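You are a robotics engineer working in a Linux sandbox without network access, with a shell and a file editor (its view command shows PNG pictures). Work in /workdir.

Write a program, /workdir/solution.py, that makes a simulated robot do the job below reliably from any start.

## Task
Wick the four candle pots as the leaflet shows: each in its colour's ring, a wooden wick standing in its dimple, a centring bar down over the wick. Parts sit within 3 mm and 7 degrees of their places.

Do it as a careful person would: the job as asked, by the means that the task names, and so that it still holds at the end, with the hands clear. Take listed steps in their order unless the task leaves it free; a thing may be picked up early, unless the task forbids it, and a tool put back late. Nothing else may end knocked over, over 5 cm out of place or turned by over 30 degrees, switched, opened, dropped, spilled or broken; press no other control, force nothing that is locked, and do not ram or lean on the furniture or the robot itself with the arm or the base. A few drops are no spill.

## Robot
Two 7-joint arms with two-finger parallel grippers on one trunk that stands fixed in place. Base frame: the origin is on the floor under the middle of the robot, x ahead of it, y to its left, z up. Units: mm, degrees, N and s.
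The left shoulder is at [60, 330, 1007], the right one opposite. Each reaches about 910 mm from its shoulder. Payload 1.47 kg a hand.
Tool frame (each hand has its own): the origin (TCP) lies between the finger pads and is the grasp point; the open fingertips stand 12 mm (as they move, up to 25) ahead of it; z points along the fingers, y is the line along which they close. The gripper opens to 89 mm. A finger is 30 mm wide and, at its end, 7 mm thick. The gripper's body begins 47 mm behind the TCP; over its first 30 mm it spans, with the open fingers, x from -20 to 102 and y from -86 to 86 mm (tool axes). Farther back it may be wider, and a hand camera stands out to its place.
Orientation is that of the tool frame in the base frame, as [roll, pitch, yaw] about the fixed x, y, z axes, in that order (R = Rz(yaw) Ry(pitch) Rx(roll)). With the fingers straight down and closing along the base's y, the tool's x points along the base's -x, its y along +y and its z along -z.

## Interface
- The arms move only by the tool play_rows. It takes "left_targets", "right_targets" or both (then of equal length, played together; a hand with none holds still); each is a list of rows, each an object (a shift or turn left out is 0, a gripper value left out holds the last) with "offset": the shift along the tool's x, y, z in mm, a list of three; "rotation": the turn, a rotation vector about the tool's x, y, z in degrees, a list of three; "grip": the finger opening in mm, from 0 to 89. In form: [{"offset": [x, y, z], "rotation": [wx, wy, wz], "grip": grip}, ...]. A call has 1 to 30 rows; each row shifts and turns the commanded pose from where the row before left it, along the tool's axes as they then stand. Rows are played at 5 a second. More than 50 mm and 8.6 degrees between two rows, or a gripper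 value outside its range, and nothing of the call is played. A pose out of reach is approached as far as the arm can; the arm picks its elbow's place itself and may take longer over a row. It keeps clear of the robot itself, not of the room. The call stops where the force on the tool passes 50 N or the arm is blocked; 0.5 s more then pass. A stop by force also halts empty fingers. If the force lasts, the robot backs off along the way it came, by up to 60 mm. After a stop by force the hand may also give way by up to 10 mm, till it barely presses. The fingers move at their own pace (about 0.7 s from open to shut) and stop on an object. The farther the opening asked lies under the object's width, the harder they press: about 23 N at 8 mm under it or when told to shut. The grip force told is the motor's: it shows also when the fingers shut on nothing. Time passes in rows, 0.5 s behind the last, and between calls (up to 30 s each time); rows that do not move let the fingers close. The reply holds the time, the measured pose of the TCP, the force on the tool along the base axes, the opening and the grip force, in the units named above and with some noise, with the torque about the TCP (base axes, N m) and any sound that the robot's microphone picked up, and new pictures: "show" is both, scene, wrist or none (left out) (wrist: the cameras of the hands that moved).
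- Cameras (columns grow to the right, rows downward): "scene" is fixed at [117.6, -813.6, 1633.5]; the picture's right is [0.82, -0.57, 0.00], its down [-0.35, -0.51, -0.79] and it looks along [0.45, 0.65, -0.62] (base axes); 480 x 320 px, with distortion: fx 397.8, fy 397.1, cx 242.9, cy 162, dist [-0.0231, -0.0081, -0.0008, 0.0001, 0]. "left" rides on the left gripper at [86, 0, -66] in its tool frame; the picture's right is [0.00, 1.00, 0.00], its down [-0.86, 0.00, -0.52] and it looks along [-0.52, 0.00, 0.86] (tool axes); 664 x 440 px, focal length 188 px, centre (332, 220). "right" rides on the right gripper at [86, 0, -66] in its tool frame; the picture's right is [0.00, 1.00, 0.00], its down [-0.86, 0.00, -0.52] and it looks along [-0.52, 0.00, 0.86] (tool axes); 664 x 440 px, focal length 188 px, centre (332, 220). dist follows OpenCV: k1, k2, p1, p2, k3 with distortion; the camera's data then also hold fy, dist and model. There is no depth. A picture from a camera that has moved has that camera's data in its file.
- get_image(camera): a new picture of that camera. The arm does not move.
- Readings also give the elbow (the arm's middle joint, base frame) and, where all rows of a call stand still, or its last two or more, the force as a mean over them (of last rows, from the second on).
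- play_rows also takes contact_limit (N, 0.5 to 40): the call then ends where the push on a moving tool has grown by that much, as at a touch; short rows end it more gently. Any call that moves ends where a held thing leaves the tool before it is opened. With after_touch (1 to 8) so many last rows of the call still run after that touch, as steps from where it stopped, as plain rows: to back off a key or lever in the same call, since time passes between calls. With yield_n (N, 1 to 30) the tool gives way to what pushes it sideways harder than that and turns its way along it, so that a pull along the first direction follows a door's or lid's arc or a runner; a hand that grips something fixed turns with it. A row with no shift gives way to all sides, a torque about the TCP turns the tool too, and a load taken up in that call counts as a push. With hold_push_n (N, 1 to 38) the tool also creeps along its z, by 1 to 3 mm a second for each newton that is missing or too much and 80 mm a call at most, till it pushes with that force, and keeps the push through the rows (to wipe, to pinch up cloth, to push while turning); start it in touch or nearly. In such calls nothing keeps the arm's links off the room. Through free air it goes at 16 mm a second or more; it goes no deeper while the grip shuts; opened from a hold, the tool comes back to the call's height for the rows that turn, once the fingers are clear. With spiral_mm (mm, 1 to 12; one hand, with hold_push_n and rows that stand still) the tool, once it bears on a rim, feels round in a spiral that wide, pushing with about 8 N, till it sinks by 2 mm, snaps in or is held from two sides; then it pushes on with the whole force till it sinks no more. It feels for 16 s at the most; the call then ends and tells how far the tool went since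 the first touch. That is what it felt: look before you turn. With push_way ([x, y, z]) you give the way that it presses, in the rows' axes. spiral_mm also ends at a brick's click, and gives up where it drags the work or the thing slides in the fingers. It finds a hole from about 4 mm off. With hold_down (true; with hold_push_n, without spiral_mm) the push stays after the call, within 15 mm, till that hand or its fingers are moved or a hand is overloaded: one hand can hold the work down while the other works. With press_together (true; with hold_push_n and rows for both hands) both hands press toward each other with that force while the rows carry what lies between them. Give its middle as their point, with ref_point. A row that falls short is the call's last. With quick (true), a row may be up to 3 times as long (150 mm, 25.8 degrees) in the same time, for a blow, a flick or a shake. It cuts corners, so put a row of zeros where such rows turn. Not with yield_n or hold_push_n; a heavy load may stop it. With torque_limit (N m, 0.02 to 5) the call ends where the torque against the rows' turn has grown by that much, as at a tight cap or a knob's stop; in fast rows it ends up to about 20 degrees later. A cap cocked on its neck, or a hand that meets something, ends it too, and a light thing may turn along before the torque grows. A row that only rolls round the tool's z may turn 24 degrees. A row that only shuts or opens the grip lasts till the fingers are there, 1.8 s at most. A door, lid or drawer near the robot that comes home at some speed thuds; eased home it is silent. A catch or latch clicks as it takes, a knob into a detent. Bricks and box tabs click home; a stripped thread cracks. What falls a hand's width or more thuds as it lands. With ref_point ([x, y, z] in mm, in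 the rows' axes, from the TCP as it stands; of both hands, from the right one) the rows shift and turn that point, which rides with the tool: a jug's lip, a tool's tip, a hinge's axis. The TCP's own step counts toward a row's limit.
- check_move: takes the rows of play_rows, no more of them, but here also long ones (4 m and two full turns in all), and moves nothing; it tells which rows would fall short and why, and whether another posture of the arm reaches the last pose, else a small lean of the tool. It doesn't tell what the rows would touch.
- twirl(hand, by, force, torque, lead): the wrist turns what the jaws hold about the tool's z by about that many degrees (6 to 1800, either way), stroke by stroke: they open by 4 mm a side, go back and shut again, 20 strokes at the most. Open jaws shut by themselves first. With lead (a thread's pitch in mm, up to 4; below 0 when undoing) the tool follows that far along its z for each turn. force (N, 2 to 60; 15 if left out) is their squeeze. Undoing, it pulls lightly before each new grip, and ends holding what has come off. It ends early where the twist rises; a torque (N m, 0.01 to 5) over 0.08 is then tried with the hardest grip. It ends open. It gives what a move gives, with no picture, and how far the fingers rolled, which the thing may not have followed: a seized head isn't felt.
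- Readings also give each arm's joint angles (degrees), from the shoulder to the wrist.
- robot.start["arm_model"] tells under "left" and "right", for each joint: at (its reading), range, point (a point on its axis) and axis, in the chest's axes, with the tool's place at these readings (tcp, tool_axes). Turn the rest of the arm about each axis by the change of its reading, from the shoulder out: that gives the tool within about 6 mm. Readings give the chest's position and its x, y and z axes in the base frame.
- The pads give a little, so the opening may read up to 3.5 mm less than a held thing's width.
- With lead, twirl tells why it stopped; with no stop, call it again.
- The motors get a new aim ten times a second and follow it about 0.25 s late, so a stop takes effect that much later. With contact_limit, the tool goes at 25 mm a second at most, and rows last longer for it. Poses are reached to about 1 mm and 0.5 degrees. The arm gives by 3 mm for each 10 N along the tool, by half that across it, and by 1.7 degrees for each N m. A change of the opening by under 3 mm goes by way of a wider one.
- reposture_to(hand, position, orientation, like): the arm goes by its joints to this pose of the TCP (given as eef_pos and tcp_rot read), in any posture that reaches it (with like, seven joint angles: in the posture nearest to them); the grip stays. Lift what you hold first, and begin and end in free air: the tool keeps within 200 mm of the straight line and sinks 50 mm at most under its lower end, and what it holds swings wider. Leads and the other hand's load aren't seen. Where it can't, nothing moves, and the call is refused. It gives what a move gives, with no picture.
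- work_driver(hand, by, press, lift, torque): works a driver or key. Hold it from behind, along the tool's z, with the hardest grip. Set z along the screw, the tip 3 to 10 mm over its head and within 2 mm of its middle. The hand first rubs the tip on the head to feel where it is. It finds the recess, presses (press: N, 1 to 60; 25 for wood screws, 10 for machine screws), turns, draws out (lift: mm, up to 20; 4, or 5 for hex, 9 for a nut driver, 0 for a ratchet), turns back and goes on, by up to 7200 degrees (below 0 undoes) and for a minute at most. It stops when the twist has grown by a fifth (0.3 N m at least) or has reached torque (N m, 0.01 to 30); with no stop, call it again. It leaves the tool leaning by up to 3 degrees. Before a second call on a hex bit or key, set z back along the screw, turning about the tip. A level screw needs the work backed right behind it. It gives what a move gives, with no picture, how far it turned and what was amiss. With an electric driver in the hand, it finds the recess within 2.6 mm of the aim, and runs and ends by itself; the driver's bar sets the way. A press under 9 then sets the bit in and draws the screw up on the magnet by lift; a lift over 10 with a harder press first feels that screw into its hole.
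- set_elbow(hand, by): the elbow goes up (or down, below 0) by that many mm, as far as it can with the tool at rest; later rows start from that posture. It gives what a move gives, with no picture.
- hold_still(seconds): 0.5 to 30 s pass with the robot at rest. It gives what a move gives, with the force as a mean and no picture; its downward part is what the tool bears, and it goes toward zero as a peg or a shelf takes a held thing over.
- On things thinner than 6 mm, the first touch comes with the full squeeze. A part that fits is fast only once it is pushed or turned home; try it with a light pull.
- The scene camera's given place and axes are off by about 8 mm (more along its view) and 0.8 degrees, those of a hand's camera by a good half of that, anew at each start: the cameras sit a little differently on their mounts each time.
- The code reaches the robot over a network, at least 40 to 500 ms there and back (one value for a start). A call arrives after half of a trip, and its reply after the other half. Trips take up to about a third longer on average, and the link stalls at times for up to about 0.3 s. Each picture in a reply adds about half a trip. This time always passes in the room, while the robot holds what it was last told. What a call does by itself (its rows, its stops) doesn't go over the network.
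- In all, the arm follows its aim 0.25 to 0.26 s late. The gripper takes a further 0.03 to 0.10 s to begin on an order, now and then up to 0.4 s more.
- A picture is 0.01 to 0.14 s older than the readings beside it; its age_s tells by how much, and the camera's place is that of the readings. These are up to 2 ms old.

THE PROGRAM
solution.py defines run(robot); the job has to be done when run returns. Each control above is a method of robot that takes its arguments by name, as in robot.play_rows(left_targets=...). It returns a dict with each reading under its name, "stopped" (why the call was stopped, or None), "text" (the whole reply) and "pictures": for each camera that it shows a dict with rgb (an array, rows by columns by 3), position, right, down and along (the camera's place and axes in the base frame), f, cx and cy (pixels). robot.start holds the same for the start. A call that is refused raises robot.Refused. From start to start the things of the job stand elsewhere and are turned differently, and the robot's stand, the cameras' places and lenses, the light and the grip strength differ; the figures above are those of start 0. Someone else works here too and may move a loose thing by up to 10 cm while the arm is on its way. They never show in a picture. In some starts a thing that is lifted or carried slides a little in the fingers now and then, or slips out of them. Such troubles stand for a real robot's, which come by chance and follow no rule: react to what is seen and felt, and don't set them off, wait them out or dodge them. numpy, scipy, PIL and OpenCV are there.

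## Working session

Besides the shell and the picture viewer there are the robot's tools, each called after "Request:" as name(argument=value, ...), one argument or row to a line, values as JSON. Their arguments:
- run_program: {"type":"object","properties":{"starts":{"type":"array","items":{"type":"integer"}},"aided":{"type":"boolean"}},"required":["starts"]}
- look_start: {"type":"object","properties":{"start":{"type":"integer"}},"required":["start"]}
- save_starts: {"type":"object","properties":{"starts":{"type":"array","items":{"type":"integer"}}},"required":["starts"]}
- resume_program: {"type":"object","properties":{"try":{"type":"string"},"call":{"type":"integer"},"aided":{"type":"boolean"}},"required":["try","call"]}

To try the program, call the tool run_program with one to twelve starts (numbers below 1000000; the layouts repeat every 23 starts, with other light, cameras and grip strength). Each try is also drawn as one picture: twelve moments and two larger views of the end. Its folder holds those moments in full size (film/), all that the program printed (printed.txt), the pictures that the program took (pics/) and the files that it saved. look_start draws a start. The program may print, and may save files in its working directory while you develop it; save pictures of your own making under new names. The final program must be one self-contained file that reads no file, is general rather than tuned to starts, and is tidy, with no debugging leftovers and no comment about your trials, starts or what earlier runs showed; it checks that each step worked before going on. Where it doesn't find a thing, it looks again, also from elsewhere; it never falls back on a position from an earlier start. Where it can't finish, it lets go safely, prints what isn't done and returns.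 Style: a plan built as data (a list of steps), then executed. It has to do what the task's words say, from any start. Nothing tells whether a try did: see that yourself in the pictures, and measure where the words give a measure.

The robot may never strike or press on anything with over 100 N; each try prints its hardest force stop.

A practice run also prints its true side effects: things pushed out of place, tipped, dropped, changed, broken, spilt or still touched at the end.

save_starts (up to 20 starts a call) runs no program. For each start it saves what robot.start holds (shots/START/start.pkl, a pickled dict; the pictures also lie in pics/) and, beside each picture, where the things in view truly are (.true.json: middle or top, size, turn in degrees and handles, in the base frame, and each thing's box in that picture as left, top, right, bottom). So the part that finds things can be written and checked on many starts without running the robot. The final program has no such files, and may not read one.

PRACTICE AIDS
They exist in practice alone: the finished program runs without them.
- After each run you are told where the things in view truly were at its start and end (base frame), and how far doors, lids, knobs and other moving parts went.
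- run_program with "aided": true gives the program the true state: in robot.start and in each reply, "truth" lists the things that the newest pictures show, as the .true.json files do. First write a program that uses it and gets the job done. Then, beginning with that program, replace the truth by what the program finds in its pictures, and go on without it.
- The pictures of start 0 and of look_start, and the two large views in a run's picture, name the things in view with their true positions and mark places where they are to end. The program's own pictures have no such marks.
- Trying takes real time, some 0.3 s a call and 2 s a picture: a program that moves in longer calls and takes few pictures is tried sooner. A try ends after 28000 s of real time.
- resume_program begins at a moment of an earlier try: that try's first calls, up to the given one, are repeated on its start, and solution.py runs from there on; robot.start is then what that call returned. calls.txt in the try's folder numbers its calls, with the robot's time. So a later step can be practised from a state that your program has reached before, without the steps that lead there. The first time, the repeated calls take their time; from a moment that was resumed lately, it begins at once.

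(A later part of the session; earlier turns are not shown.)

Request:
run_program(
  starts=[2,5,7,15,21,12],
  aided=true,
)

```text
start 2: the program ran to its end; ended at 381 s after 199 calls; force stops 0; side effects: none; picture: runs/008_start2/film.png
truly, at the start (base frame, mm): pouring rack middle [672.0, -162.0, 920.0], turned -87.0 degrees; pink candle pot middle [718.0, -388.0, 935.0], turned -88.0 degrees; wooden wick middle [525.0, -89.0, 946.0], turned -75.0 degrees; centring bar middle [577.0, 54.0, 917.0], turned 34.0 degrees; yellow candle pot middle [575.0, -503.0, 935.0], turned -89.0 degrees; wooden wick middle [512.0, -152.0, 946.0], turned -87.0 degrees; centring bar middle [540.0, 173.0, 917.0], turned -12.0 degrees; green candle pot middle [684.0, -536.0, 935.0], turned -90.0 degrees; wooden wick middle [573.0, -105.0, 946.0], turned -110.0 degrees; centring bar middle [677.0, 73.0, 917.0], turned -17.0 degrees; blue candle pot middle [586.0, -405.0, 935.0], turned -99.0 degrees; wooden wick middle [530.0, -218.0, 946.0], turned -85.0 degrees; centring bar middle [667.0, 172.0, 917.0], turned -9.0 degrees
truly, at the end (base frame, mm): pouring rack middle [672.0, -162.0, 920.0], turned -87.0 degrees; pink candle pot middle [670.0, -43.0, 947.0], turned -88.0 degrees; wooden wick middle [671.0, -43.0, 963.0], turned -75.0 degrees; centring bar middle [680.0, -203.0, 974.0], turned 93.0 degrees; yellow candle pot middle [674.0, -121.0, 947.0], turned -89.0 degrees; wooden wick middle [680.0, -202.0, 963.0], turned -91.0 degrees; centring bar middle [684.0, -281.0, 974.0], turned 93.0 degrees; green candle pot middle [679.0, -202.0, 947.0], turned -90.0 degrees; wooden wick middle [674.0, -121.0, 963.0], turned -110.0 degrees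; centring bar middle [671.0, -43.0, 974.0], turned 93.0 degrees; blue candle pot middle [684.0, -281.0, 947.0], turned -109.0 degrees; wooden wick middle [684.0, -281.0, 963.0], turned -86.0 degrees; centring bar middle [674.0, -120.0, 974.0], turned 93.0 degrees
truly, parts that move: top wax counter drawer slides from 0 (shut) to 475 (open) mm: 0 at the start, 0 to 0 on the way, 0 at the end
 0.0, 0.9] w 35.9 0.0 str 622  
 go r 353.7 [674.8  74.3 943.1] err [ 0.9 -0.6 -0.2] [-0.1  0.1 -0.1] F [-1.1, 0.0, 0.1] w 35.9 0.1 str 616  
 go r 355.2 [675.7  73.7 942.9] err [-0.2  0.  -0.1] [0. 0. 0.] F [0.2, 1.1, -0.3] w 20.3 20.7 str 617  
    held centring bar [-9.4  0.1 24.1] [677.0, 73.0, 917.0] yaw -17.0 tilt 0
 go r 356.9 [675.5  73.7 962.8] err [ 0.5 -0.6 -0.1] [ 0.3 -0.1  0.4] F [-0.2, 0.1, 0.5] w 20.3 20.5 str 621  
    held centring bar [-10.   -0.1  23.7] [677.0, 73.0, 937.0] yaw -16.0 tilt 1
  roll 0 twist 0
 go r 358.6 [ 676.    73.1 1038. ] err [-0.9  1.   0. ] [ 0.1 -0.  -0.1] F [-0.5, 0.6, -0.1] w 20.3 20.4 str 645  
    held centring bar [-8.9 -0.4 23.4] [677.0, 74.0, 1013.0] yaw -17.0 tilt 0
 go r 362.4 [ 670.8  -44.4 1038. ] err [ 0.6 -0.7  2.1] [ 0.2  0.1 -0.3] F [-0.5, -0.8, -0.6] w 20.3 20.7 str 617  
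    held centring bar [-9.7 -0.3 23.2] [671.0, -44.0, 1015.0] yaw 93.0 tilt 1
 go r 363.9 [ 670.8  -44.4 1034.9] err [ 0.7  0.3 -1.2] [-0.6  0.1  0.1] F [-0.1, -0.3, -0.6] w 20.3 20.4 str 616  
    held centring bar [-9.6 -0.4 23.9] [671.0, -43.0, 1008.0] yaw 93.0 tilt 0
  corr [-0.28716708  1.09722395  0.        ]
 go r 366.7 [ 671.5  -44.1 1005.7] err [-0.5 -0.9 -0.3] [ 0.5 -0.1  0.3] F [-0.6, 0.5, 0.0] w 20.3 20.6 str 606  
    held centring bar [-9.1  0.1 23.8] [671.0, -43.0, 980.0] yaw 94.0 tilt 1
 go r 368.7 [671.  -45.  991.4] err [0.4 0.8 8.1] [-0.2 -0.1 -0.2] F [0.3, 0.1, -1.0] w 20.3 20.6 str 600 stopped in row 5 (right hand): the force on the tool changed by as much as was asked; the commanded pose now lies on the 
    held centring bar [-9.6 -0.4 23.7] [671.0, -43.0, 974.0] yaw 93.0 tilt 0
  z vs plan 0.6405082831586242
 go r 370.3 [671.4 -44.2 999.5] err [ 0.5 -0.7 -0.1] [0. 0. 0.] F [-0.5, -0.4, 1.1] w 28.4 0.1 str 603  
    held centring bar [-8.9 -0.8 23.9] [671.0, -43.0, 974.0] yaw 93.0 tilt 0
 go r 371.4 [ 671.9  -44.9 1013.4] err [ 0.6 -0.6  0.2] [0.1 0.2 0.2] F [-0.3, 0.4, -0.1] w 28.4 0.2 str 609  
 go r 373.1 [ 670.8  -44.4 1038.9] err [-1.7  0.1  0.3] [-0.   0.   0.1] F [0.2, 0.3, 0.2] w 28.4 0.1 str 618  
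  end [671.0, -43.0, 974.0] [967.0, 981.0] 93.0 0 ring [670.7 -41.9   0. ] -87.0
 go r 376.9 [ 600. -100. 1070.] err [ 1.   1.1 -0.1] [ 0.1 -0.2 -0.2] F [0.5, -0.4, 0.3] w 28.4 0.0 str 474  
 go r 379.0 [ 600. -230. 1070.] err [-0.8 -0.8 -2.2] [-0.1 -0.1 -0.1] F [-0.3, 0.2, -0.5] w 28.4 0.2 str 434  
 go r 381.1 [ 450. -300. 1150.] err [-0.4  2.8  3.3] [0.3 0.  0.4] F [-0.7, 0.5, -0.6] w 28.4 0.0 str 421

start 5: the program ran to its end; ended at 390 s after 194 calls; force stops 0; side effects: none; picture: runs/008_start5/film.png
truly, at the start (base frame, mm): pouring rack middle [710.0, -152.0, 920.0], turned -78.0 degrees; pink candle pot middle [765.0, -381.0, 935.0], turned -96.0 degrees; wooden wick middle [530.0, -31.0, 946.0], turned -117.0 degrees; centring bar middle [554.0, 49.0, 917.0], turned -21.0 degrees; yellow candle pot middle [626.0, -476.0, 935.0], turned -81.0 degrees; wooden wick middle [596.0, -45.0, 946.0], turned -114.0 degrees; centring bar middle [542.0, 150.0, 917.0], turned -6.0 degrees; green candle pot middle [734.0, -486.0, 935.0], turned -60.0 degrees; wooden wick middle [525.0, -150.0, 946.0], turned -58.0 degrees; centring bar middle [678.0, 67.0, 917.0], turned -10.0 degrees; blue candle pot middle [538.0, -409.0, 935.0], turned -73.0 degrees; wooden wick middle [595.0, -131.0, 946.0], turned -72.0 degrees; centring bar middle [654.0, 141.0, 917.0], turned 16.0 degrees
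truly, at the end (base frame, mm): pouring rack middle [710.0, -152.0, 920.0], turned -78.0 degrees; pink candle pot middle [689.0, -34.0, 947.0], turned -96.0 degrees; wooden wick middle [690.0, -34.0, 963.0], turned -118.0 degrees; centring bar middle [723.0, -190.0, 974.0], turned 102.0 degrees; yellow candle pot middle [707.0, -112.0, 947.0], turned -81.0 degrees; wooden wick middle [707.0, -113.0, 963.0], turned -113.0 degrees; centring bar middle [740.0, -268.0, 974.0], turned -78.0 degrees; green candle pot middle [724.0, -190.0, 947.0], turned -63.0 degrees; wooden wick middle [739.0, -267.0, 963.0], turned -58.0 degrees; centring bar middle [690.0, -35.0, 974.0], turned 102.0 degrees; blue candle pot middle [740.0, -268.0, 947.0], turned -73.0 degrees; wooden wick middle [723.0, -190.0, 963.0], turned -71.0 degrees; centring bar middle [707.0, -112.0, 974.0], turned 102.0 degrees
truly, parts that move: top wax counter drawer slides from 0 (shut) to 475 (open) mm: 0 at the start, 0 to 0 on the way, 0 at the end
0.1] w 20.1 22.6 str 593  
    held centring bar [-10.5  -0.5  22.1] [677.0, 68.0, 938.0] yaw -10.0 tilt 0
  roll 0 twist -5.0
 go r 363.9 [ 675.    67.9 1038. ] err [-1.2 -0.4 -1.5] [ 0.2  0.1 -0.2] F [0.5, -0.2, 0.2] w 20.1 23.3 str 616  
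    held centring bar [-10.3   0.2  22.4] [676.0, 67.0, 1012.0] yaw -10.0 tilt 0
 go r 367.7 [ 690.3  -36.6 1038. ] err [2.1 0.8 0.8] [0.2 0.  0.1] F [1.0, -1.3, 0.0] w 20.1 23.2 str 637  
    held centring bar [-10.   -0.1  22.9] [692.0, -33.0, 1014.0] yaw 97.0 tilt 0
 go r 369.3 [ 690.3  -36.6 1035. ] err [-0.8  0.1 -0.6] [-0.   0.1  0.1] F [-0.4, 0.2, -0.7] w 20.1 23.4 str 636  
    held centring bar [-10.   -0.1  22.4] [689.0, -34.0, 1010.0] yaw 97.0 tilt 0
  corr [0.94133511 0.41727054 0.        ]
 go r 370.8 [ 690.3  -36.6 1034.4] err [ 0.1 -0.5 -0.3] [-0.   0.1  0. ] F [-0.2, -0.3, -0.6] w 20.1 23.5 str 636  
    held centring bar [-10.2  -0.1  21.9] [690.0, -35.0, 1010.0] yaw 97.0 tilt 0
 go r 373.5 [ 690.4  -37.1 1006.1] err [0.6 0.9 1.2] [-0.3 -0.3  0.2] F [0.2, 0.0, -0.6] w 20.1 23.9 str 626  
    held centring bar [-10.1   0.2  22.2] [691.0, -34.0, 983.0] yaw 97.0 tilt 1
 go r 374.8 [ 690.6  -36.5 1007. ] err [-0.7  0.  -0.3] [-0.   0.2 -0.2] F [-0.8, 0.3, -0.3] w 20.1 23.6 str 637  
    held centring bar [-10.1  -0.3  22.7] [689.0, -34.0, 982.0] yaw 102.0 tilt 0
 go r 376.7 [689.9 -36.5 992.7] err [ 0.7 -0.6  6.1] [-0.   0.2 -0.2] F [-0.5, 0.7, 0.5] w 20.1 23.5 str 632 stopped in row 5 (right hand): the force on the tool changed by as much as was asked; the commanded pose now lies on the 
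    held centring bar [-10.5  -0.1  22.6] [690.0, -35.0, 974.0] yaw 102.0 tilt 0
  z vs plan -0.19704525612473844
 go r 378.4 [690.6 -37.1 998.8] err [ 0.   0.1 -0.1] [0. 0. 0.] F [0.0, -0.8, -0.2] w 29.1 0.0 str 635  
    held centring bar [-10.5  -0.1  22.4] [690.0, -35.0, 974.0] yaw 102.0 tilt 0
 go r 379.5 [ 690.6  -37.  1012.7] err [-0.3  0.1 -1.3] [ 0.4 -0.1  0.3] F [0.7, -0.3, 0.1] w 29.1 0.1 str 639  
 go r 381.3 [ 690.3  -36.6 1039. ] err [-0.5 -0.5  1.8] [-0.2 -0.3 -0. ] F [0.3, -0.6, 0.4] w 29.4 0.1 str 637  
  end [690.0, -35.0, 974.0] [967.0, 981.0] 102.0 0 ring [689.9 -33.6   0. ] -78.0
 go r 385.5 [ 600. -100. 1070.] err [ 1.4  0.  -0.8] [-0.1  0.1 -0.1] F [0.4, 0.1, -0.1] w 29.4 0.1 str 474  
 go r 387.6 [ 600. -230. 1070.] err [-0.2  0.2  1.5] [-0.   0.1  0.2] F [-0.8, -0.3, -0.2] w 29.4 0.1 str 434  
 go r 390.0 [ 450. -300. 1150.] err [0.  1.9 0.4] [-0.  -0.  -0.1] F [0.0, 0.8, 0.3] w 29.4 0.2 str 421

start 7: the program ran to its end; ended at 307 s after 194 calls; force stops 0; side effects: none; picture: runs/008_start7/film.png
truly, at the start (base frame, mm): pouring rack middle [721.0, -154.0, 920.0], turned -63.0 degrees; pink candle pot middle [753.0, -404.0, 935.0], turned -81.0 degrees; wooden wick middle [565.0, -28.0, 946.0], turned -80.0 degrees; centring bar middle [555.0, 50.0, 917.0], turned 6.0 degrees; yellow candle pot middle [618.0, -499.0, 935.0], turned -79.0 degrees; wooden wick middle [569.0, -80.0, 946.0], turned -78.0 degrees; centring bar middle [635.0, 195.0, 917.0], turned 24.0 degrees; green candle pot middle [698.0, -521.0, 935.0], turned -82.0 degrees; wooden wick middle [525.0, -211.0, 946.0], turned -100.0 degrees; centring bar middle [670.0, 58.0, 917.0], turned 10.0 degrees; blue candle pot middle [628.0,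 -407.0, 935.0], turned -81.0 degrees; wooden wick middle [542.0, -255.0, 946.0], turned -86.0 degrees; centring bar middle [578.0, 116.0, 917.0], turned 20.0 degrees
truly, at the end (base frame, mm): pouring rack middle [721.0, -154.0, 920.0], turned -63.0 degrees; pink candle pot middle [671.0, -45.0, 947.0], turned -80.0 degrees; wooden wick middle [671.0, -45.0, 963.0], turned -79.0 degrees; centring bar middle [780.0, -258.0, 974.0], turned -63.0 degrees; yellow candle pot middle [707.0, -115.0, 947.0], turned -58.0 degrees; wooden wick middle [708.0, -115.0, 963.0], turned -77.0 degrees; centring bar middle [707.0, -115.0, 974.0], turned -63.0 degrees; green candle pot middle [744.0, -187.0, 947.0], turned -96.0 degrees; wooden wick middle [744.0, -187.0, 963.0], turned -100.0 degrees; centring bar middle [670.0, -45.0, 974.0], turned -63.0 degrees; blue candle pot middle [780.0, -259.0, 947.0], turned -71.0 degrees; wooden wick middle [780.0, -259.0, 963.0], turned -89.0 degrees; centring bar middle [744.0, -186.0, 974.0], turned -63.0 degrees
truly, parts that move: top wax counter drawer slides from 0 (shut) to 475 (open) mm: 0 at the start, 0 to 0 on the way, 0 at the end
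  -0.1 -0.2] [0. 0. 0.] F [-0.5, 0.6, 0.2] w 19.9 21.3 str 570  
    held centring bar [-8.3 -0.2 23.1] [670.0, 58.0, 917.0] yaw 10.0 tilt 0
 go r 287.7 [667.8  57.4 961.4] err [-0.5  0.1  0.4] [0.2 0.2 0. ] F [-0.5, -0.2, -0.6] w 19.9 21.1 str 575  
    held centring bar [-8.8 -0.1 23.3] [669.0, 58.0, 937.0] yaw 10.0 tilt 0
  roll 2 twist 5.0
 go r 288.7 [ 667.3   57.5 1038. ] err [-0.1 -0.7 -0.7] [-0. -0. -0.] F [0.5, 0.2, -0.7] w 19.9 21.1 str 599  
    held centring bar [-8.6  0.1 22.8] [669.0, 57.0, 1013.0] yaw 10.0 tilt 0
 go r 291.1 [ 669.1  -43.  1038. ] err [-0.4  0.4  0.6] [-0.3 -0.3 -0.1] F [0.0, -0.3, 0.2] w 19.9 20.7 str 636  
    held centring bar [-8.4 -0.3 23.3] [671.0, -44.0, 1014.0] yaw -58.0 tilt 2
 go r 292.3 [ 669.1  -43.  1034.8] err [0.6 0.4 0.5] [-0.1  0.1 -0. ] F [-0.1, -0.4, -0.3] w 19.9 20.8 str 635  
    held centring bar [-8.6  0.4 22.8] [671.0, -44.0, 1011.0] yaw -58.0 tilt 2
  corr [-0.02382735 -0.8092646   0.        ]
 go r 294.7 [ 669.7  -42.6 1007.3] err [-0.4  0.5  0.4] [ 0.4 -0.1 -0. ] F [-0.3, 0.6, -0.6] w 19.9 20.6 str 626  
    held centring bar [-8.8  0.  23.1] [671.0, -43.0, 983.0] yaw -58.0 tilt 2
 go r 295.5 [ 669.3  -42.9 1006.8] err [-0.5  0.7  0.4] [0.  0.1 0.2] F [-0.6, 0.2, 0.1] w 19.9 20.8 str 635  
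    held centring bar [-8.2  0.6 22.8] [670.0, -44.0, 983.0] yaw -63.0 tilt 2
 go r 297.2 [668.8 -42.2 993.2] err [ 0.  -1.   5.5] [-0.1  0.2  0.2] F [-0.4, -1.0, 0.2] w 19.9 21.1 str 630 stopped in row 5 (right hand): the force on the tool changed by as much as was asked; the commanded pose now lies on the 
    held centring bar [-8.5  0.5 23.3] [670.0, -45.0, 974.0] yaw -63.0 tilt 2
  z vs plan -0.14861219703470852
 go r 298.4 [668.8 -43.2 998.7] err [0. 0. 0.] [0. 0. 0.] F [-0.8, 0.0, -0.1] w 28.6 0.1 str 631  
    held centring bar [-8.5  0.5 23.3] [670.0, -45.0, 974.0] yaw -63.0 tilt 0
 go r 299.3 [ 668.8  -43.2 1012.7] err [ 0.6  0.8 -0.3] [ 0.1 -0.  -0.1] F [0.0, -1.0, 1.0] w 28.6 0.1 str 636  
 go r 300.7 [ 669.1  -43.  1038.8] err [-0.3 -0.9  0.4] [ 0.1 -0.2 -0.3] F [-0.4, 0.3, 0.5] w 28.6 0.0 str 637  
  end [670.0, -45.0, 974.0] [967.0, 981.0] -63.0 0 ring [671.  -44.8   0. ] -63.0
 go r 303.3 [ 600. -100. 1070.] err [0.5 0.  0.4] [-0.3 -0.   0.1] F [0.4, 0.0, -0.4] w 28.6 0.0 str 474  
 go r 304.9 [ 600. -230. 1070.] err [ 0.5  1.  -0.9] [-0.2 -0.   0.2] F [-0.4, 0.0, -0.7] w 28.6 0.1 str 434  
 go r 306.6 [ 450. -300. 1150.] err [-1.  0.  1.] [ 0.6 -0.2 -0.2] F [-0.3, -0.1, 0.5] w 28.6 0.0 str 421

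start 15: the program ran to its end; ended at 322 s after 201 calls; force stops 0; side effects: none; picture: runs/008_start15/film.png
truly, at the start (base frame, mm): pouring rack middle [717.0, -147.0, 920.0], turned -85.0 degrees; pink candle pot middle [704.0, -412.0, 935.0], turned -88.0 degrees; wooden wick middle [605.0, -30.0, 946.0], turned -58.0 degrees; centring bar middle [554.0, 31.0, 917.0], turned -3.0 degrees; yellow candle pot middle [608.0, -521.0, 935.0], turned -128.0 degrees; wooden wick middle [532.0, -99.0, 946.0], turned -76.0 degrees; centring bar middle [542.0, 103.0, 917.0], turned 26.0 degrees; green candle pot middle [716.0, -500.0, 935.0], turned -109.0 degrees; wooden wick middle [581.0, -78.0, 946.0], turned -116.0 degrees; centring bar middle [677.0, 81.0, 917.0], turned -19.0 degrees; blue candle pot middle [545.0, -291.0, 935.0], turned -73.0 degrees; wooden wick middle [564.0, -168.0, 946.0], turned -59.0 degrees; centring bar middle [638.0, 139.0, 917.0], turned 2.0 degrees
truly, at the end (base frame, mm): pouring rack middle [717.0, -147.0, 920.0], turned -85.0 degrees; pink candle pot middle [710.0, -27.0, 947.0], turned -79.0 degrees; wooden wick middle [708.0, -27.0, 964.0], turned -46.0 degrees; centring bar middle [725.0, -187.0, 974.0], turned 95.0 degrees; yellow candle pot middle [718.0, -107.0, 947.0], turned -128.0 degrees; wooden wick middle [725.0, -187.0, 963.0], turned -73.0 degrees; centring bar middle [733.0, -266.0, 974.0], turned 95.0 degrees; green candle pot middle [725.0, -187.0, 947.0], turned -109.0 degrees; wooden wick middle [718.0, -107.0, 963.0], turned -115.0 degrees; centring bar middle [726.0, -26.0, 979.0], turned 92.0 degrees; blue candle pot middle [734.0, -266.0, 947.0], turned -73.0 degrees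; wooden wick middle [733.0, -266.0, 963.0], turned -60.0 degrees; centring bar middle [718.0, -108.0, 974.0], turned 95.0 degrees
truly, parts that move: top wax counter drawer slides from 0 (shut) to 475 (open) mm: 0 at the start, 0 to 0 on the way, 0 at the end
 err [0.1 0.  0.2] [0.2 0.3 0.2] F [-0.5, 0.1, 0.1] w 20.2 18.7 str 606  
    held centring bar [-11.5   0.6  21.6] [677.0, 81.0, 937.0] yaw -19.0 tilt 1
  roll 0 twist -5.0
 go r 303.1 [ 674.5   82.4 1038. ] err [-2.9  2.  -1.4] [ 0.  -0.1  0.3] F [-0.1, 0.0, -0.4] w 20.2 18.7 str 628  
    held centring bar [-11.3   0.6  20.9] [674.0, 83.0, 1013.0] yaw -18.0 tilt 0
 go r 306.7 [ 711.5  -30.5 1038. ] err [ 1.  -1.8  0.9] [-0.1  0.3 -0.1] F [-0.1, -0.8, 0.6] w 20.2 18.7 str 634  
    held centring bar [-11.8   0.6  20.9] [713.0, -30.0, 1015.0] yaw 90.0 tilt 0
 go r 307.9 [ 711.5  -30.5 1034.9] err [ 0.5  0.3 -0.7] [ 0.  -0.3 -0.1] F [-0.4, -0.5, 0.1] w 20.2 19.3 str 633  
    held centring bar [-12.1  -0.1  21.1] [712.0, -28.0, 1010.0] yaw 90.0 tilt 1
  corr [-0.47771564  0.97914248  0.        ]
 go r 309.6 [ 712.   -30.2 1006.2] err [ 0.1 -0.3 22.6] [ 0.  -0.3 -0.1] F [-0.3, -0.2, 0.4] w 20.2 19.3 str 624 stopped in row 4 (right hand): the force on the tool changed by as much as was asked; the commanded pose now lies on the 
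    held centring bar [-11.6  -0.2  20.9] [712.0, -28.0, 1005.0] yaw 90.0 tilt 1
 go r 310.5 [ 711.8  -30.5 1006.9] err [ 0.4  0.8 21.1] [ 0.9 -0.6  0. ] F [-0.7, 1.3, 21.3] w 20.2 18.6 str 637  
    held centring bar [-11.8  -0.2  21. ] [712.0, -27.0, 1004.0] yaw 95.0 tilt 1
 go r 311.6 [ 712.2  -29.7 1014. ] err [ 0.5  0.1 14.5] [ 0.1 -0.2  0.1] F [-0.1, 0.2, 1.5] w 20.2 18.9 str 639 stopped in row 3 (right hand): the force on the tool changed by as much as was asked; the commanded pose now lies on the 
    held centring bar [-11.4   0.5  20.7] [713.0, -27.0, 1005.0] yaw 95.0 tilt 0
  z vs plan 29.58989152979393
 go r 312.9 [ 712.7  -29.6 1028.5] err [-0.3 -1.1 -0.4] [-0.6  0.7 -0.1] F [0.5, 0.4, 0.9] w 28.4 0.0 str 644  
    held centring bar [-24.9  14.5  42.3] [726.0, -26.0, 979.0] yaw 92.0 tilt 180
 go r 313.7 [ 712.4  -30.7 1042.1] err [ 0.7  0.3 -1.4] [-0.1 -0.1  0. ] F [0.5, -0.1, -0.8] w 28.4 0.2 str 648  
 go r 315.0 [ 711.5  -30.5 1038.9] err [-0.2  0.2 -0.2] [ 0.3 -0.1  0. ] F [-0.2, 0.6, 0.2] w 28.4 0.0 str 634  
  end [726.0, -26.0, 979.0] [972.0, 986.0] 92.0 180 ring [711.5 -27.    0. ] -85.0
 go r 318.5 [ 600. -100. 1070.] err [ 0.  -0.7  0.3] [-0.1  0.2  0.3] F [-0.3, 0.1, -0.6] w 28.4 0.0 str 474  
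 go r 320.2 [ 600. -230. 1070.] err [-0.5  0.5  0.9] [ 0.2 -0.2 -0.2] F [0.2, -0.1, 0.0] w 28.4 0.1 str 434  
 go r 321.9 [ 450. -300. 1150.] err [-1.   1.2  0. ] [-0.1 -0.1  0.2] F [-0.6, 0.9, -0.3] w 28.4 0.1 str 421

start 21: the program ran to its end; ended at 315 s after 203 calls; force stops 0; side effects: none; picture: runs/008_start21/film.png
truly, at the start (base frame, mm): pouring rack middle [700.0, -158.0, 920.0], turned -111.0 degrees; pink candle pot middle [684.0, -379.0, 935.0], turned -88.0 degrees; wooden wick middle [559.0, 13.0, 946.0], turned -67.0 degrees; centring bar middle [564.0, 85.0, 917.0], turned 11.0 degrees; yellow candle pot middle [574.0, -481.0, 935.0], turned -82.0 degrees; wooden wick middle [519.0, -190.0, 946.0], turned -92.0 degrees; centring bar middle [650.0, 190.0, 917.0], turned -6.0 degrees; green candle pot middle [722.0, -537.0, 935.0], turned -62.0 degrees; wooden wick middle [546.0, -102.0, 946.0], turned -96.0 degrees; centring bar middle [689.0, 88.0, 917.0], turned 2.0 degrees; blue candle pot middle [570.0, -384.0, 935.0], turned -61.0 degrees; wooden wick middle [565.0, -262.0, 946.0], turned -90.0 degrees; centring bar middle [617.0, 143.0, 917.0], turned 8.0 degrees
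truly, at the end (base frame, mm): pouring rack middle [700.0, -158.0, 920.0], turned -111.0 degrees; pink candle pot middle [747.0, -48.0, 947.0], turned -98.0 degrees; wooden wick middle [746.0, -48.0, 963.0], turned -57.0 degrees; centring bar middle [662.0, -272.0, 974.0], turned 69.0 degrees; yellow candle pot middle [719.0, -123.0, 947.0], turned -90.0 degrees; wooden wick middle [690.0, -198.0, 963.0], turned -92.0 degrees; centring bar middle [718.0, -124.0, 974.0], turned 69.0 degrees; green candle pot middle [690.0, -197.0, 947.0], turned -63.0 degrees; wooden wick middle [719.0, -124.0, 963.0], turned -95.0 degrees; centring bar middle [747.0, -48.0, 974.0], turned 69.0 degrees; blue candle pot middle [662.0, -272.0, 947.0], turned -61.0 degrees; wooden wick middle [661.0, -272.0, 963.0], turned -90.0 degrees; centring bar middle [690.0, -197.0, 974.0], turned 69.0 degrees
truly, parts that move: top wax counter drawer slides from 0 (shut) to 475 (open) mm: 0 at the start, 0 to 0 on the way, 0 at the end
 0.2 -0.1 -0.3] [0. 0. 0.] F [-0.1, 0.6, -0.6] w 20.3 22.7 str 609  
    held centring bar [-8.4  0.2 23. ] [689.0, 87.0, 917.0] yaw 1.0 tilt 0
 go r 295.3 [686.8  87.2 961.4] err [0.5 0.9 0.3] [-0.   0.2  0.1] F [0.5, 0.2, -0.3] w 20.3 22.0 str 614  
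    held centring bar [-7.9  0.2 23.6] [690.0, 88.0, 937.0] yaw 2.0 tilt 0
  roll 0 twist -5.0
 go r 296.5 [ 687.3   88.1 1038. ] err [ 1.4  0.2 -0.1] [ 0.2 -0.1  0.1] F [-0.9, 1.1, 0.3] w 20.3 22.4 str 638  
    held centring bar [-8.1  0.5 22.6] [691.0, 88.0, 1014.0] yaw 2.0 tilt 0
 go r 298.8 [ 746.6  -50.  1038. ] err [-2.  -0.6  1.1] [ 0.1 -0.2  0.1] F [-0.5, -0.4, -0.2] w 20.3 22.4 str 638  
    held centring bar [-7.6  0.1 23.1] [746.0, -48.0, 1015.0] yaw 64.0 tilt 0
 go r 300.0 [ 746.6  -50.  1034.9] err [ 0.3  0.  -0.5] [ 0.1 -0.1 -0. ] F [-0.5, 0.0, 0.8] w 20.3 22.0 str 637  
    held centring bar [-8.3  0.1 23.1] [748.0, -48.0, 1010.0] yaw 64.0 tilt 0
  corr [-0.32794392  0.23781143  0.        ]
 go r 302.4 [ 746.9  -50.  1006.4] err [-0.1 -0.2 -1. ] [-0.1  0.3 -0. ] F [0.3, 0.3, -0.1] w 20.3 22.5 str 627  
    held centring bar [-8.   0.2 23.2] [748.0, -48.0, 981.0] yaw 64.0 tilt 0
 go r 303.3 [ 746.8  -50.1 1006.9] err [-0.3  0.4  1. ] [-0.1  0.   0. ] F [-0.2, -0.4, 0.7] w 20.3 22.4 str 634  
    held centring bar [-8.  -0.5 23.7] [747.0, -47.0, 983.0] yaw 69.0 tilt 0
 go r 305.1 [746.5 -49.7 993.9] err [-0.3 -1.   4.6] [ 0.1 -0.  -0.1] F [0.6, 0.0, -0.2] w 20.3 22.0 str 630 stopped in row 6 (right hand): the force on the tool changed by as much as was asked; the commanded pose now lies on the 
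    held centring bar [-7.9 -0.2 23.4] [747.0, -48.0, 974.0] yaw 69.0 tilt 0
  z vs plan -0.3594917168413758
 go r 306.4 [746.2 -50.7 998.5] err [0. 0. 0.] [0. 0. 0.] F [0.1, -0.2, 0.0] w 28.4 0.1 str 631  
    held centring bar [-7.9 -0.2 23.4] [747.0, -48.0, 974.0] yaw 69.0 tilt 0
 go r 307.4 [ 746.2  -50.7 1012.5] err [ 0.   0.2 -0.3] [ 0.1 -0.  -0.1] F [1.0, -0.5, 0.8] w 28.4 0.1 str 635  
 go r 308.8 [ 746.6  -50.  1038.9] err [0.4 0.  1. ] [-0.1 -0.   0.1] F [0.0, 0.1, -0.3] w 28.4 0.0 str 638  
  end [747.0, -48.0, 974.0] [967.0, 981.0] 69.0 0 ring [747.7 -47.8   0. ] -111.0
 go r 311.6 [ 600. -100. 1070.] err [-1.   0.3 -0.2] [ 0.1 -0.2  0.1] F [1.3, -0.1, -0.4] w 28.4 0.1 str 474  
 go r 313.3 [ 600. -230. 1070.] err [ 1.8 -0.5 -0.1] [0.1 0.2 0.1] F [-0.8, -0.7, 0.7] w 28.4 0.1 str 434  
 go r 315.0 [ 450. -300. 1150.] err [-1.7 -0.6  1. ] [-0.1 -0.   0.1] F [0.2, -0.3, 0.4] w 28.4 0.0 str 421

start 12: the program ran to its end; ended at 291 s after 173 calls; force stops 0; side effects: none; picture: runs/008_start12/film.png
truly, at the start (base frame, mm): pouring rack middle [699.0, -164.0, 920.0], turned -76.0 degrees; pink candle pot middle [699.0, -395.0, 935.0], turned -121.0 degrees; wooden wick middle [580.0, 25.0, 946.0], turned -63.0 degrees; centring bar middle [563.0, 88.0, 917.0], turned 2.0 degrees; yellow candle pot middle [623.0, -518.0, 935.0], turned -93.0 degrees; wooden wick middle [539.0, -49.0, 946.0], turned -77.0 degrees; centring bar middle [654.0, 197.0, 917.0], turned -19.0 degrees; green candle pot middle [720.0, -524.0, 935.0], turned -76.0 degrees; wooden wick middle [578.0, -157.0, 946.0], turned -83.0 degrees; centring bar middle [778.0, 72.0, 917.0], turned 7.0 degrees; blue candle pot middle [564.0, -385.0, 935.0], turned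 -79.0 degrees; wooden wick middle [570.0, -207.0, 946.0], turned -104.0 degrees; centring bar middle [619.0, 137.0, 917.0], turned -1.0 degrees
truly, at the end (base frame, mm): pouring rack middle [699.0, -164.0, 920.0], turned -76.0 degrees; pink candle pot middle [675.0, -46.0, 947.0], turned -120.0 degrees; wooden wick middle [676.0, -46.0, 963.0], turned -64.0 degrees; centring bar middle [733.0, -279.0, 974.0], turned -76.0 degrees; yellow candle pot middle [695.0, -124.0, 947.0], turned -62.0 degrees; wooden wick middle [695.0, -124.0, 963.0], turned -75.0 degrees; centring bar middle [654.0, 197.0, 917.0], turned -19.0 degrees; green candle pot middle [714.0, -202.0, 947.0], turned -76.0 degrees; wooden wick middle [713.0, -202.0, 963.0], turned -84.0 degrees; centring bar middle [675.0, -46.0, 974.0], turned 104.0 degrees; blue candle pot middle [733.0, -279.0, 947.0], turned -49.0 degrees; wooden wick middle [733.0, -279.0, 963.0], turned -103.0 degrees; centring bar middle [713.0, -202.0, 974.0], turned -76.0 degrees
truly, parts that move: top wax counter drawer slides from 0 (shut) to 475 (open) mm: 0 at the start, 0 to 0 on the way, 0 at the end
0.0 str 607  
 go r 266.2 [773.5  71.3 941.4] err [-0.4  1.3  0.5] [ 0.1  0.2 -0.5] F [-1.5, 1.7, -0.2] w 35.7 0.1 str 604  
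 go r 267.7 [773.1  72.6 941.9] err [ 0.1 -0.7  0.6] [0.1 0.  0.1] F [-0.2, -0.7, 0.8] w 20.1 23.3 str 606  
    held centring bar [-14.5  -0.4  21.5] [778.0, 73.0, 917.0] yaw 6.0 tilt 1
 go r 269.1 [773.2  71.9 962.5] err [ 0.3  0.4 -0.4] [-0.1 -0.1  0.2] F [0.3, -0.5, -0.8] w 20.1 22.3 str 607  
    held centring bar [-14.6  -0.2  20.9] [778.0, 73.0, 937.0] yaw 7.0 tilt 1
  roll 0 twist 0
 go r 270.2 [ 773.5   72.3 1038. ] err [-0.5 -0.3 -0.5] [-0.1 -0.   0.1] F [1.0, 0.2, 0.7] w 20.1 22.3 str 622  
    held centring bar [-15.1  -0.6  20.9] [777.0, 73.0, 1012.0] yaw 7.0 tilt 1
 go r 273.6 [ 675.9  -50.7 1038. ] err [-0.8  0.3  0.9] [ 0.1 -0.2 -0. ] F [0.4, -0.1, -0.3] w 20.1 22.6 str 625  
    held centring bar [-15.1  -0.1  21.5] [674.0, -46.0, 1013.0] yaw 104.0 tilt 1
 go r 274.9 [ 675.9  -50.7 1034.1] err [ 0.6 -0.3 -0.1] [-0.2  0.1 -0.1] F [-0.1, 0.0, 0.6] w 20.1 22.3 str 623  
    held centring bar [-14.6  -0.4  20.7] [675.0, -47.0, 1009.0] yaw 104.0 tilt 1
  corr [-0.17914884  0.64509663  0.        ]
 go r 277.4 [ 676.5  -51.  1006. ] err [-0.7  0.4  0.5] [ 0.2 -0.  -0.1] F [0.5, 0.0, 0.8] w 20.1 22.8 str 616  
    held centring bar [-14.8   0.3  21.3] [675.0, -46.0, 981.0] yaw 104.0 tilt 1
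 go r 279.1 [675.8 -50.6 992.5] err [0.1 0.  6.9] [ 0.2 -0.  -0.1] F [0.3, -0.2, 0.6] w 20.1 22.5 str 612 stopped in row 5 (right hand): the force on the tool changed by as much as was asked; the commanded pose now lies on the 
    held centring bar [-14.7   0.2  21.2] [675.0, -46.0, 974.0] yaw 104.0 tilt 0
  z vs plan 1.3328860400634994
 go r 280.4 [675.9 -50.6 999.4] err [ 0.   0.1 -0.1] [0. 0. 0.] F [0.0, 0.7, 0.4] w 29.0 0.1 str 613  
    held centring bar [-14.7   0.2  21.1] [675.0, -46.0, 974.0] yaw 104.0 tilt 0
 go r 281.2 [ 675.9  -50.5 1013.3] err [ 0.4 -0.3  0.4] [-0.2  0.2 -0.1] F [-0.4, -0.1, 0.0] w 29.0 0.0 str 617  
 go r 282.7 [ 675.9  -50.7 1038.1] err [-0.6  0.4 -0.4] [0.2 0.  0.3] F [0.0, -0.2, 0.4] w 29.0 0.1 str 625  
  end [675.0, -46.0, 974.0] [967.0, 981.0] 104.0 0 ring [674.8 -46.4   0. ] -76.0
 go r 286.6 [ 600. -100. 1070.] err [0.4 0.1 0.3] [-0.1 -0.1 -0.2] F [0.0, -0.3, 1.5] w 29.0 0.0 str 474  
 go r 288.4 [ 600. -230. 1070.] err [-0.1  0.3 -0.6] [-0.1 -0.1 -0.2] F [1.1, -0.9, -1.2] w 29.0 0.1 str 434  
 go r 290.8 [ 450. -300. 1150.] err [ 1.8 -0.8 -0.3] [ 0.1  0.2 -0.1] F [0.3, 0.9, 0.5] w 29.0 0.0 str 421
```

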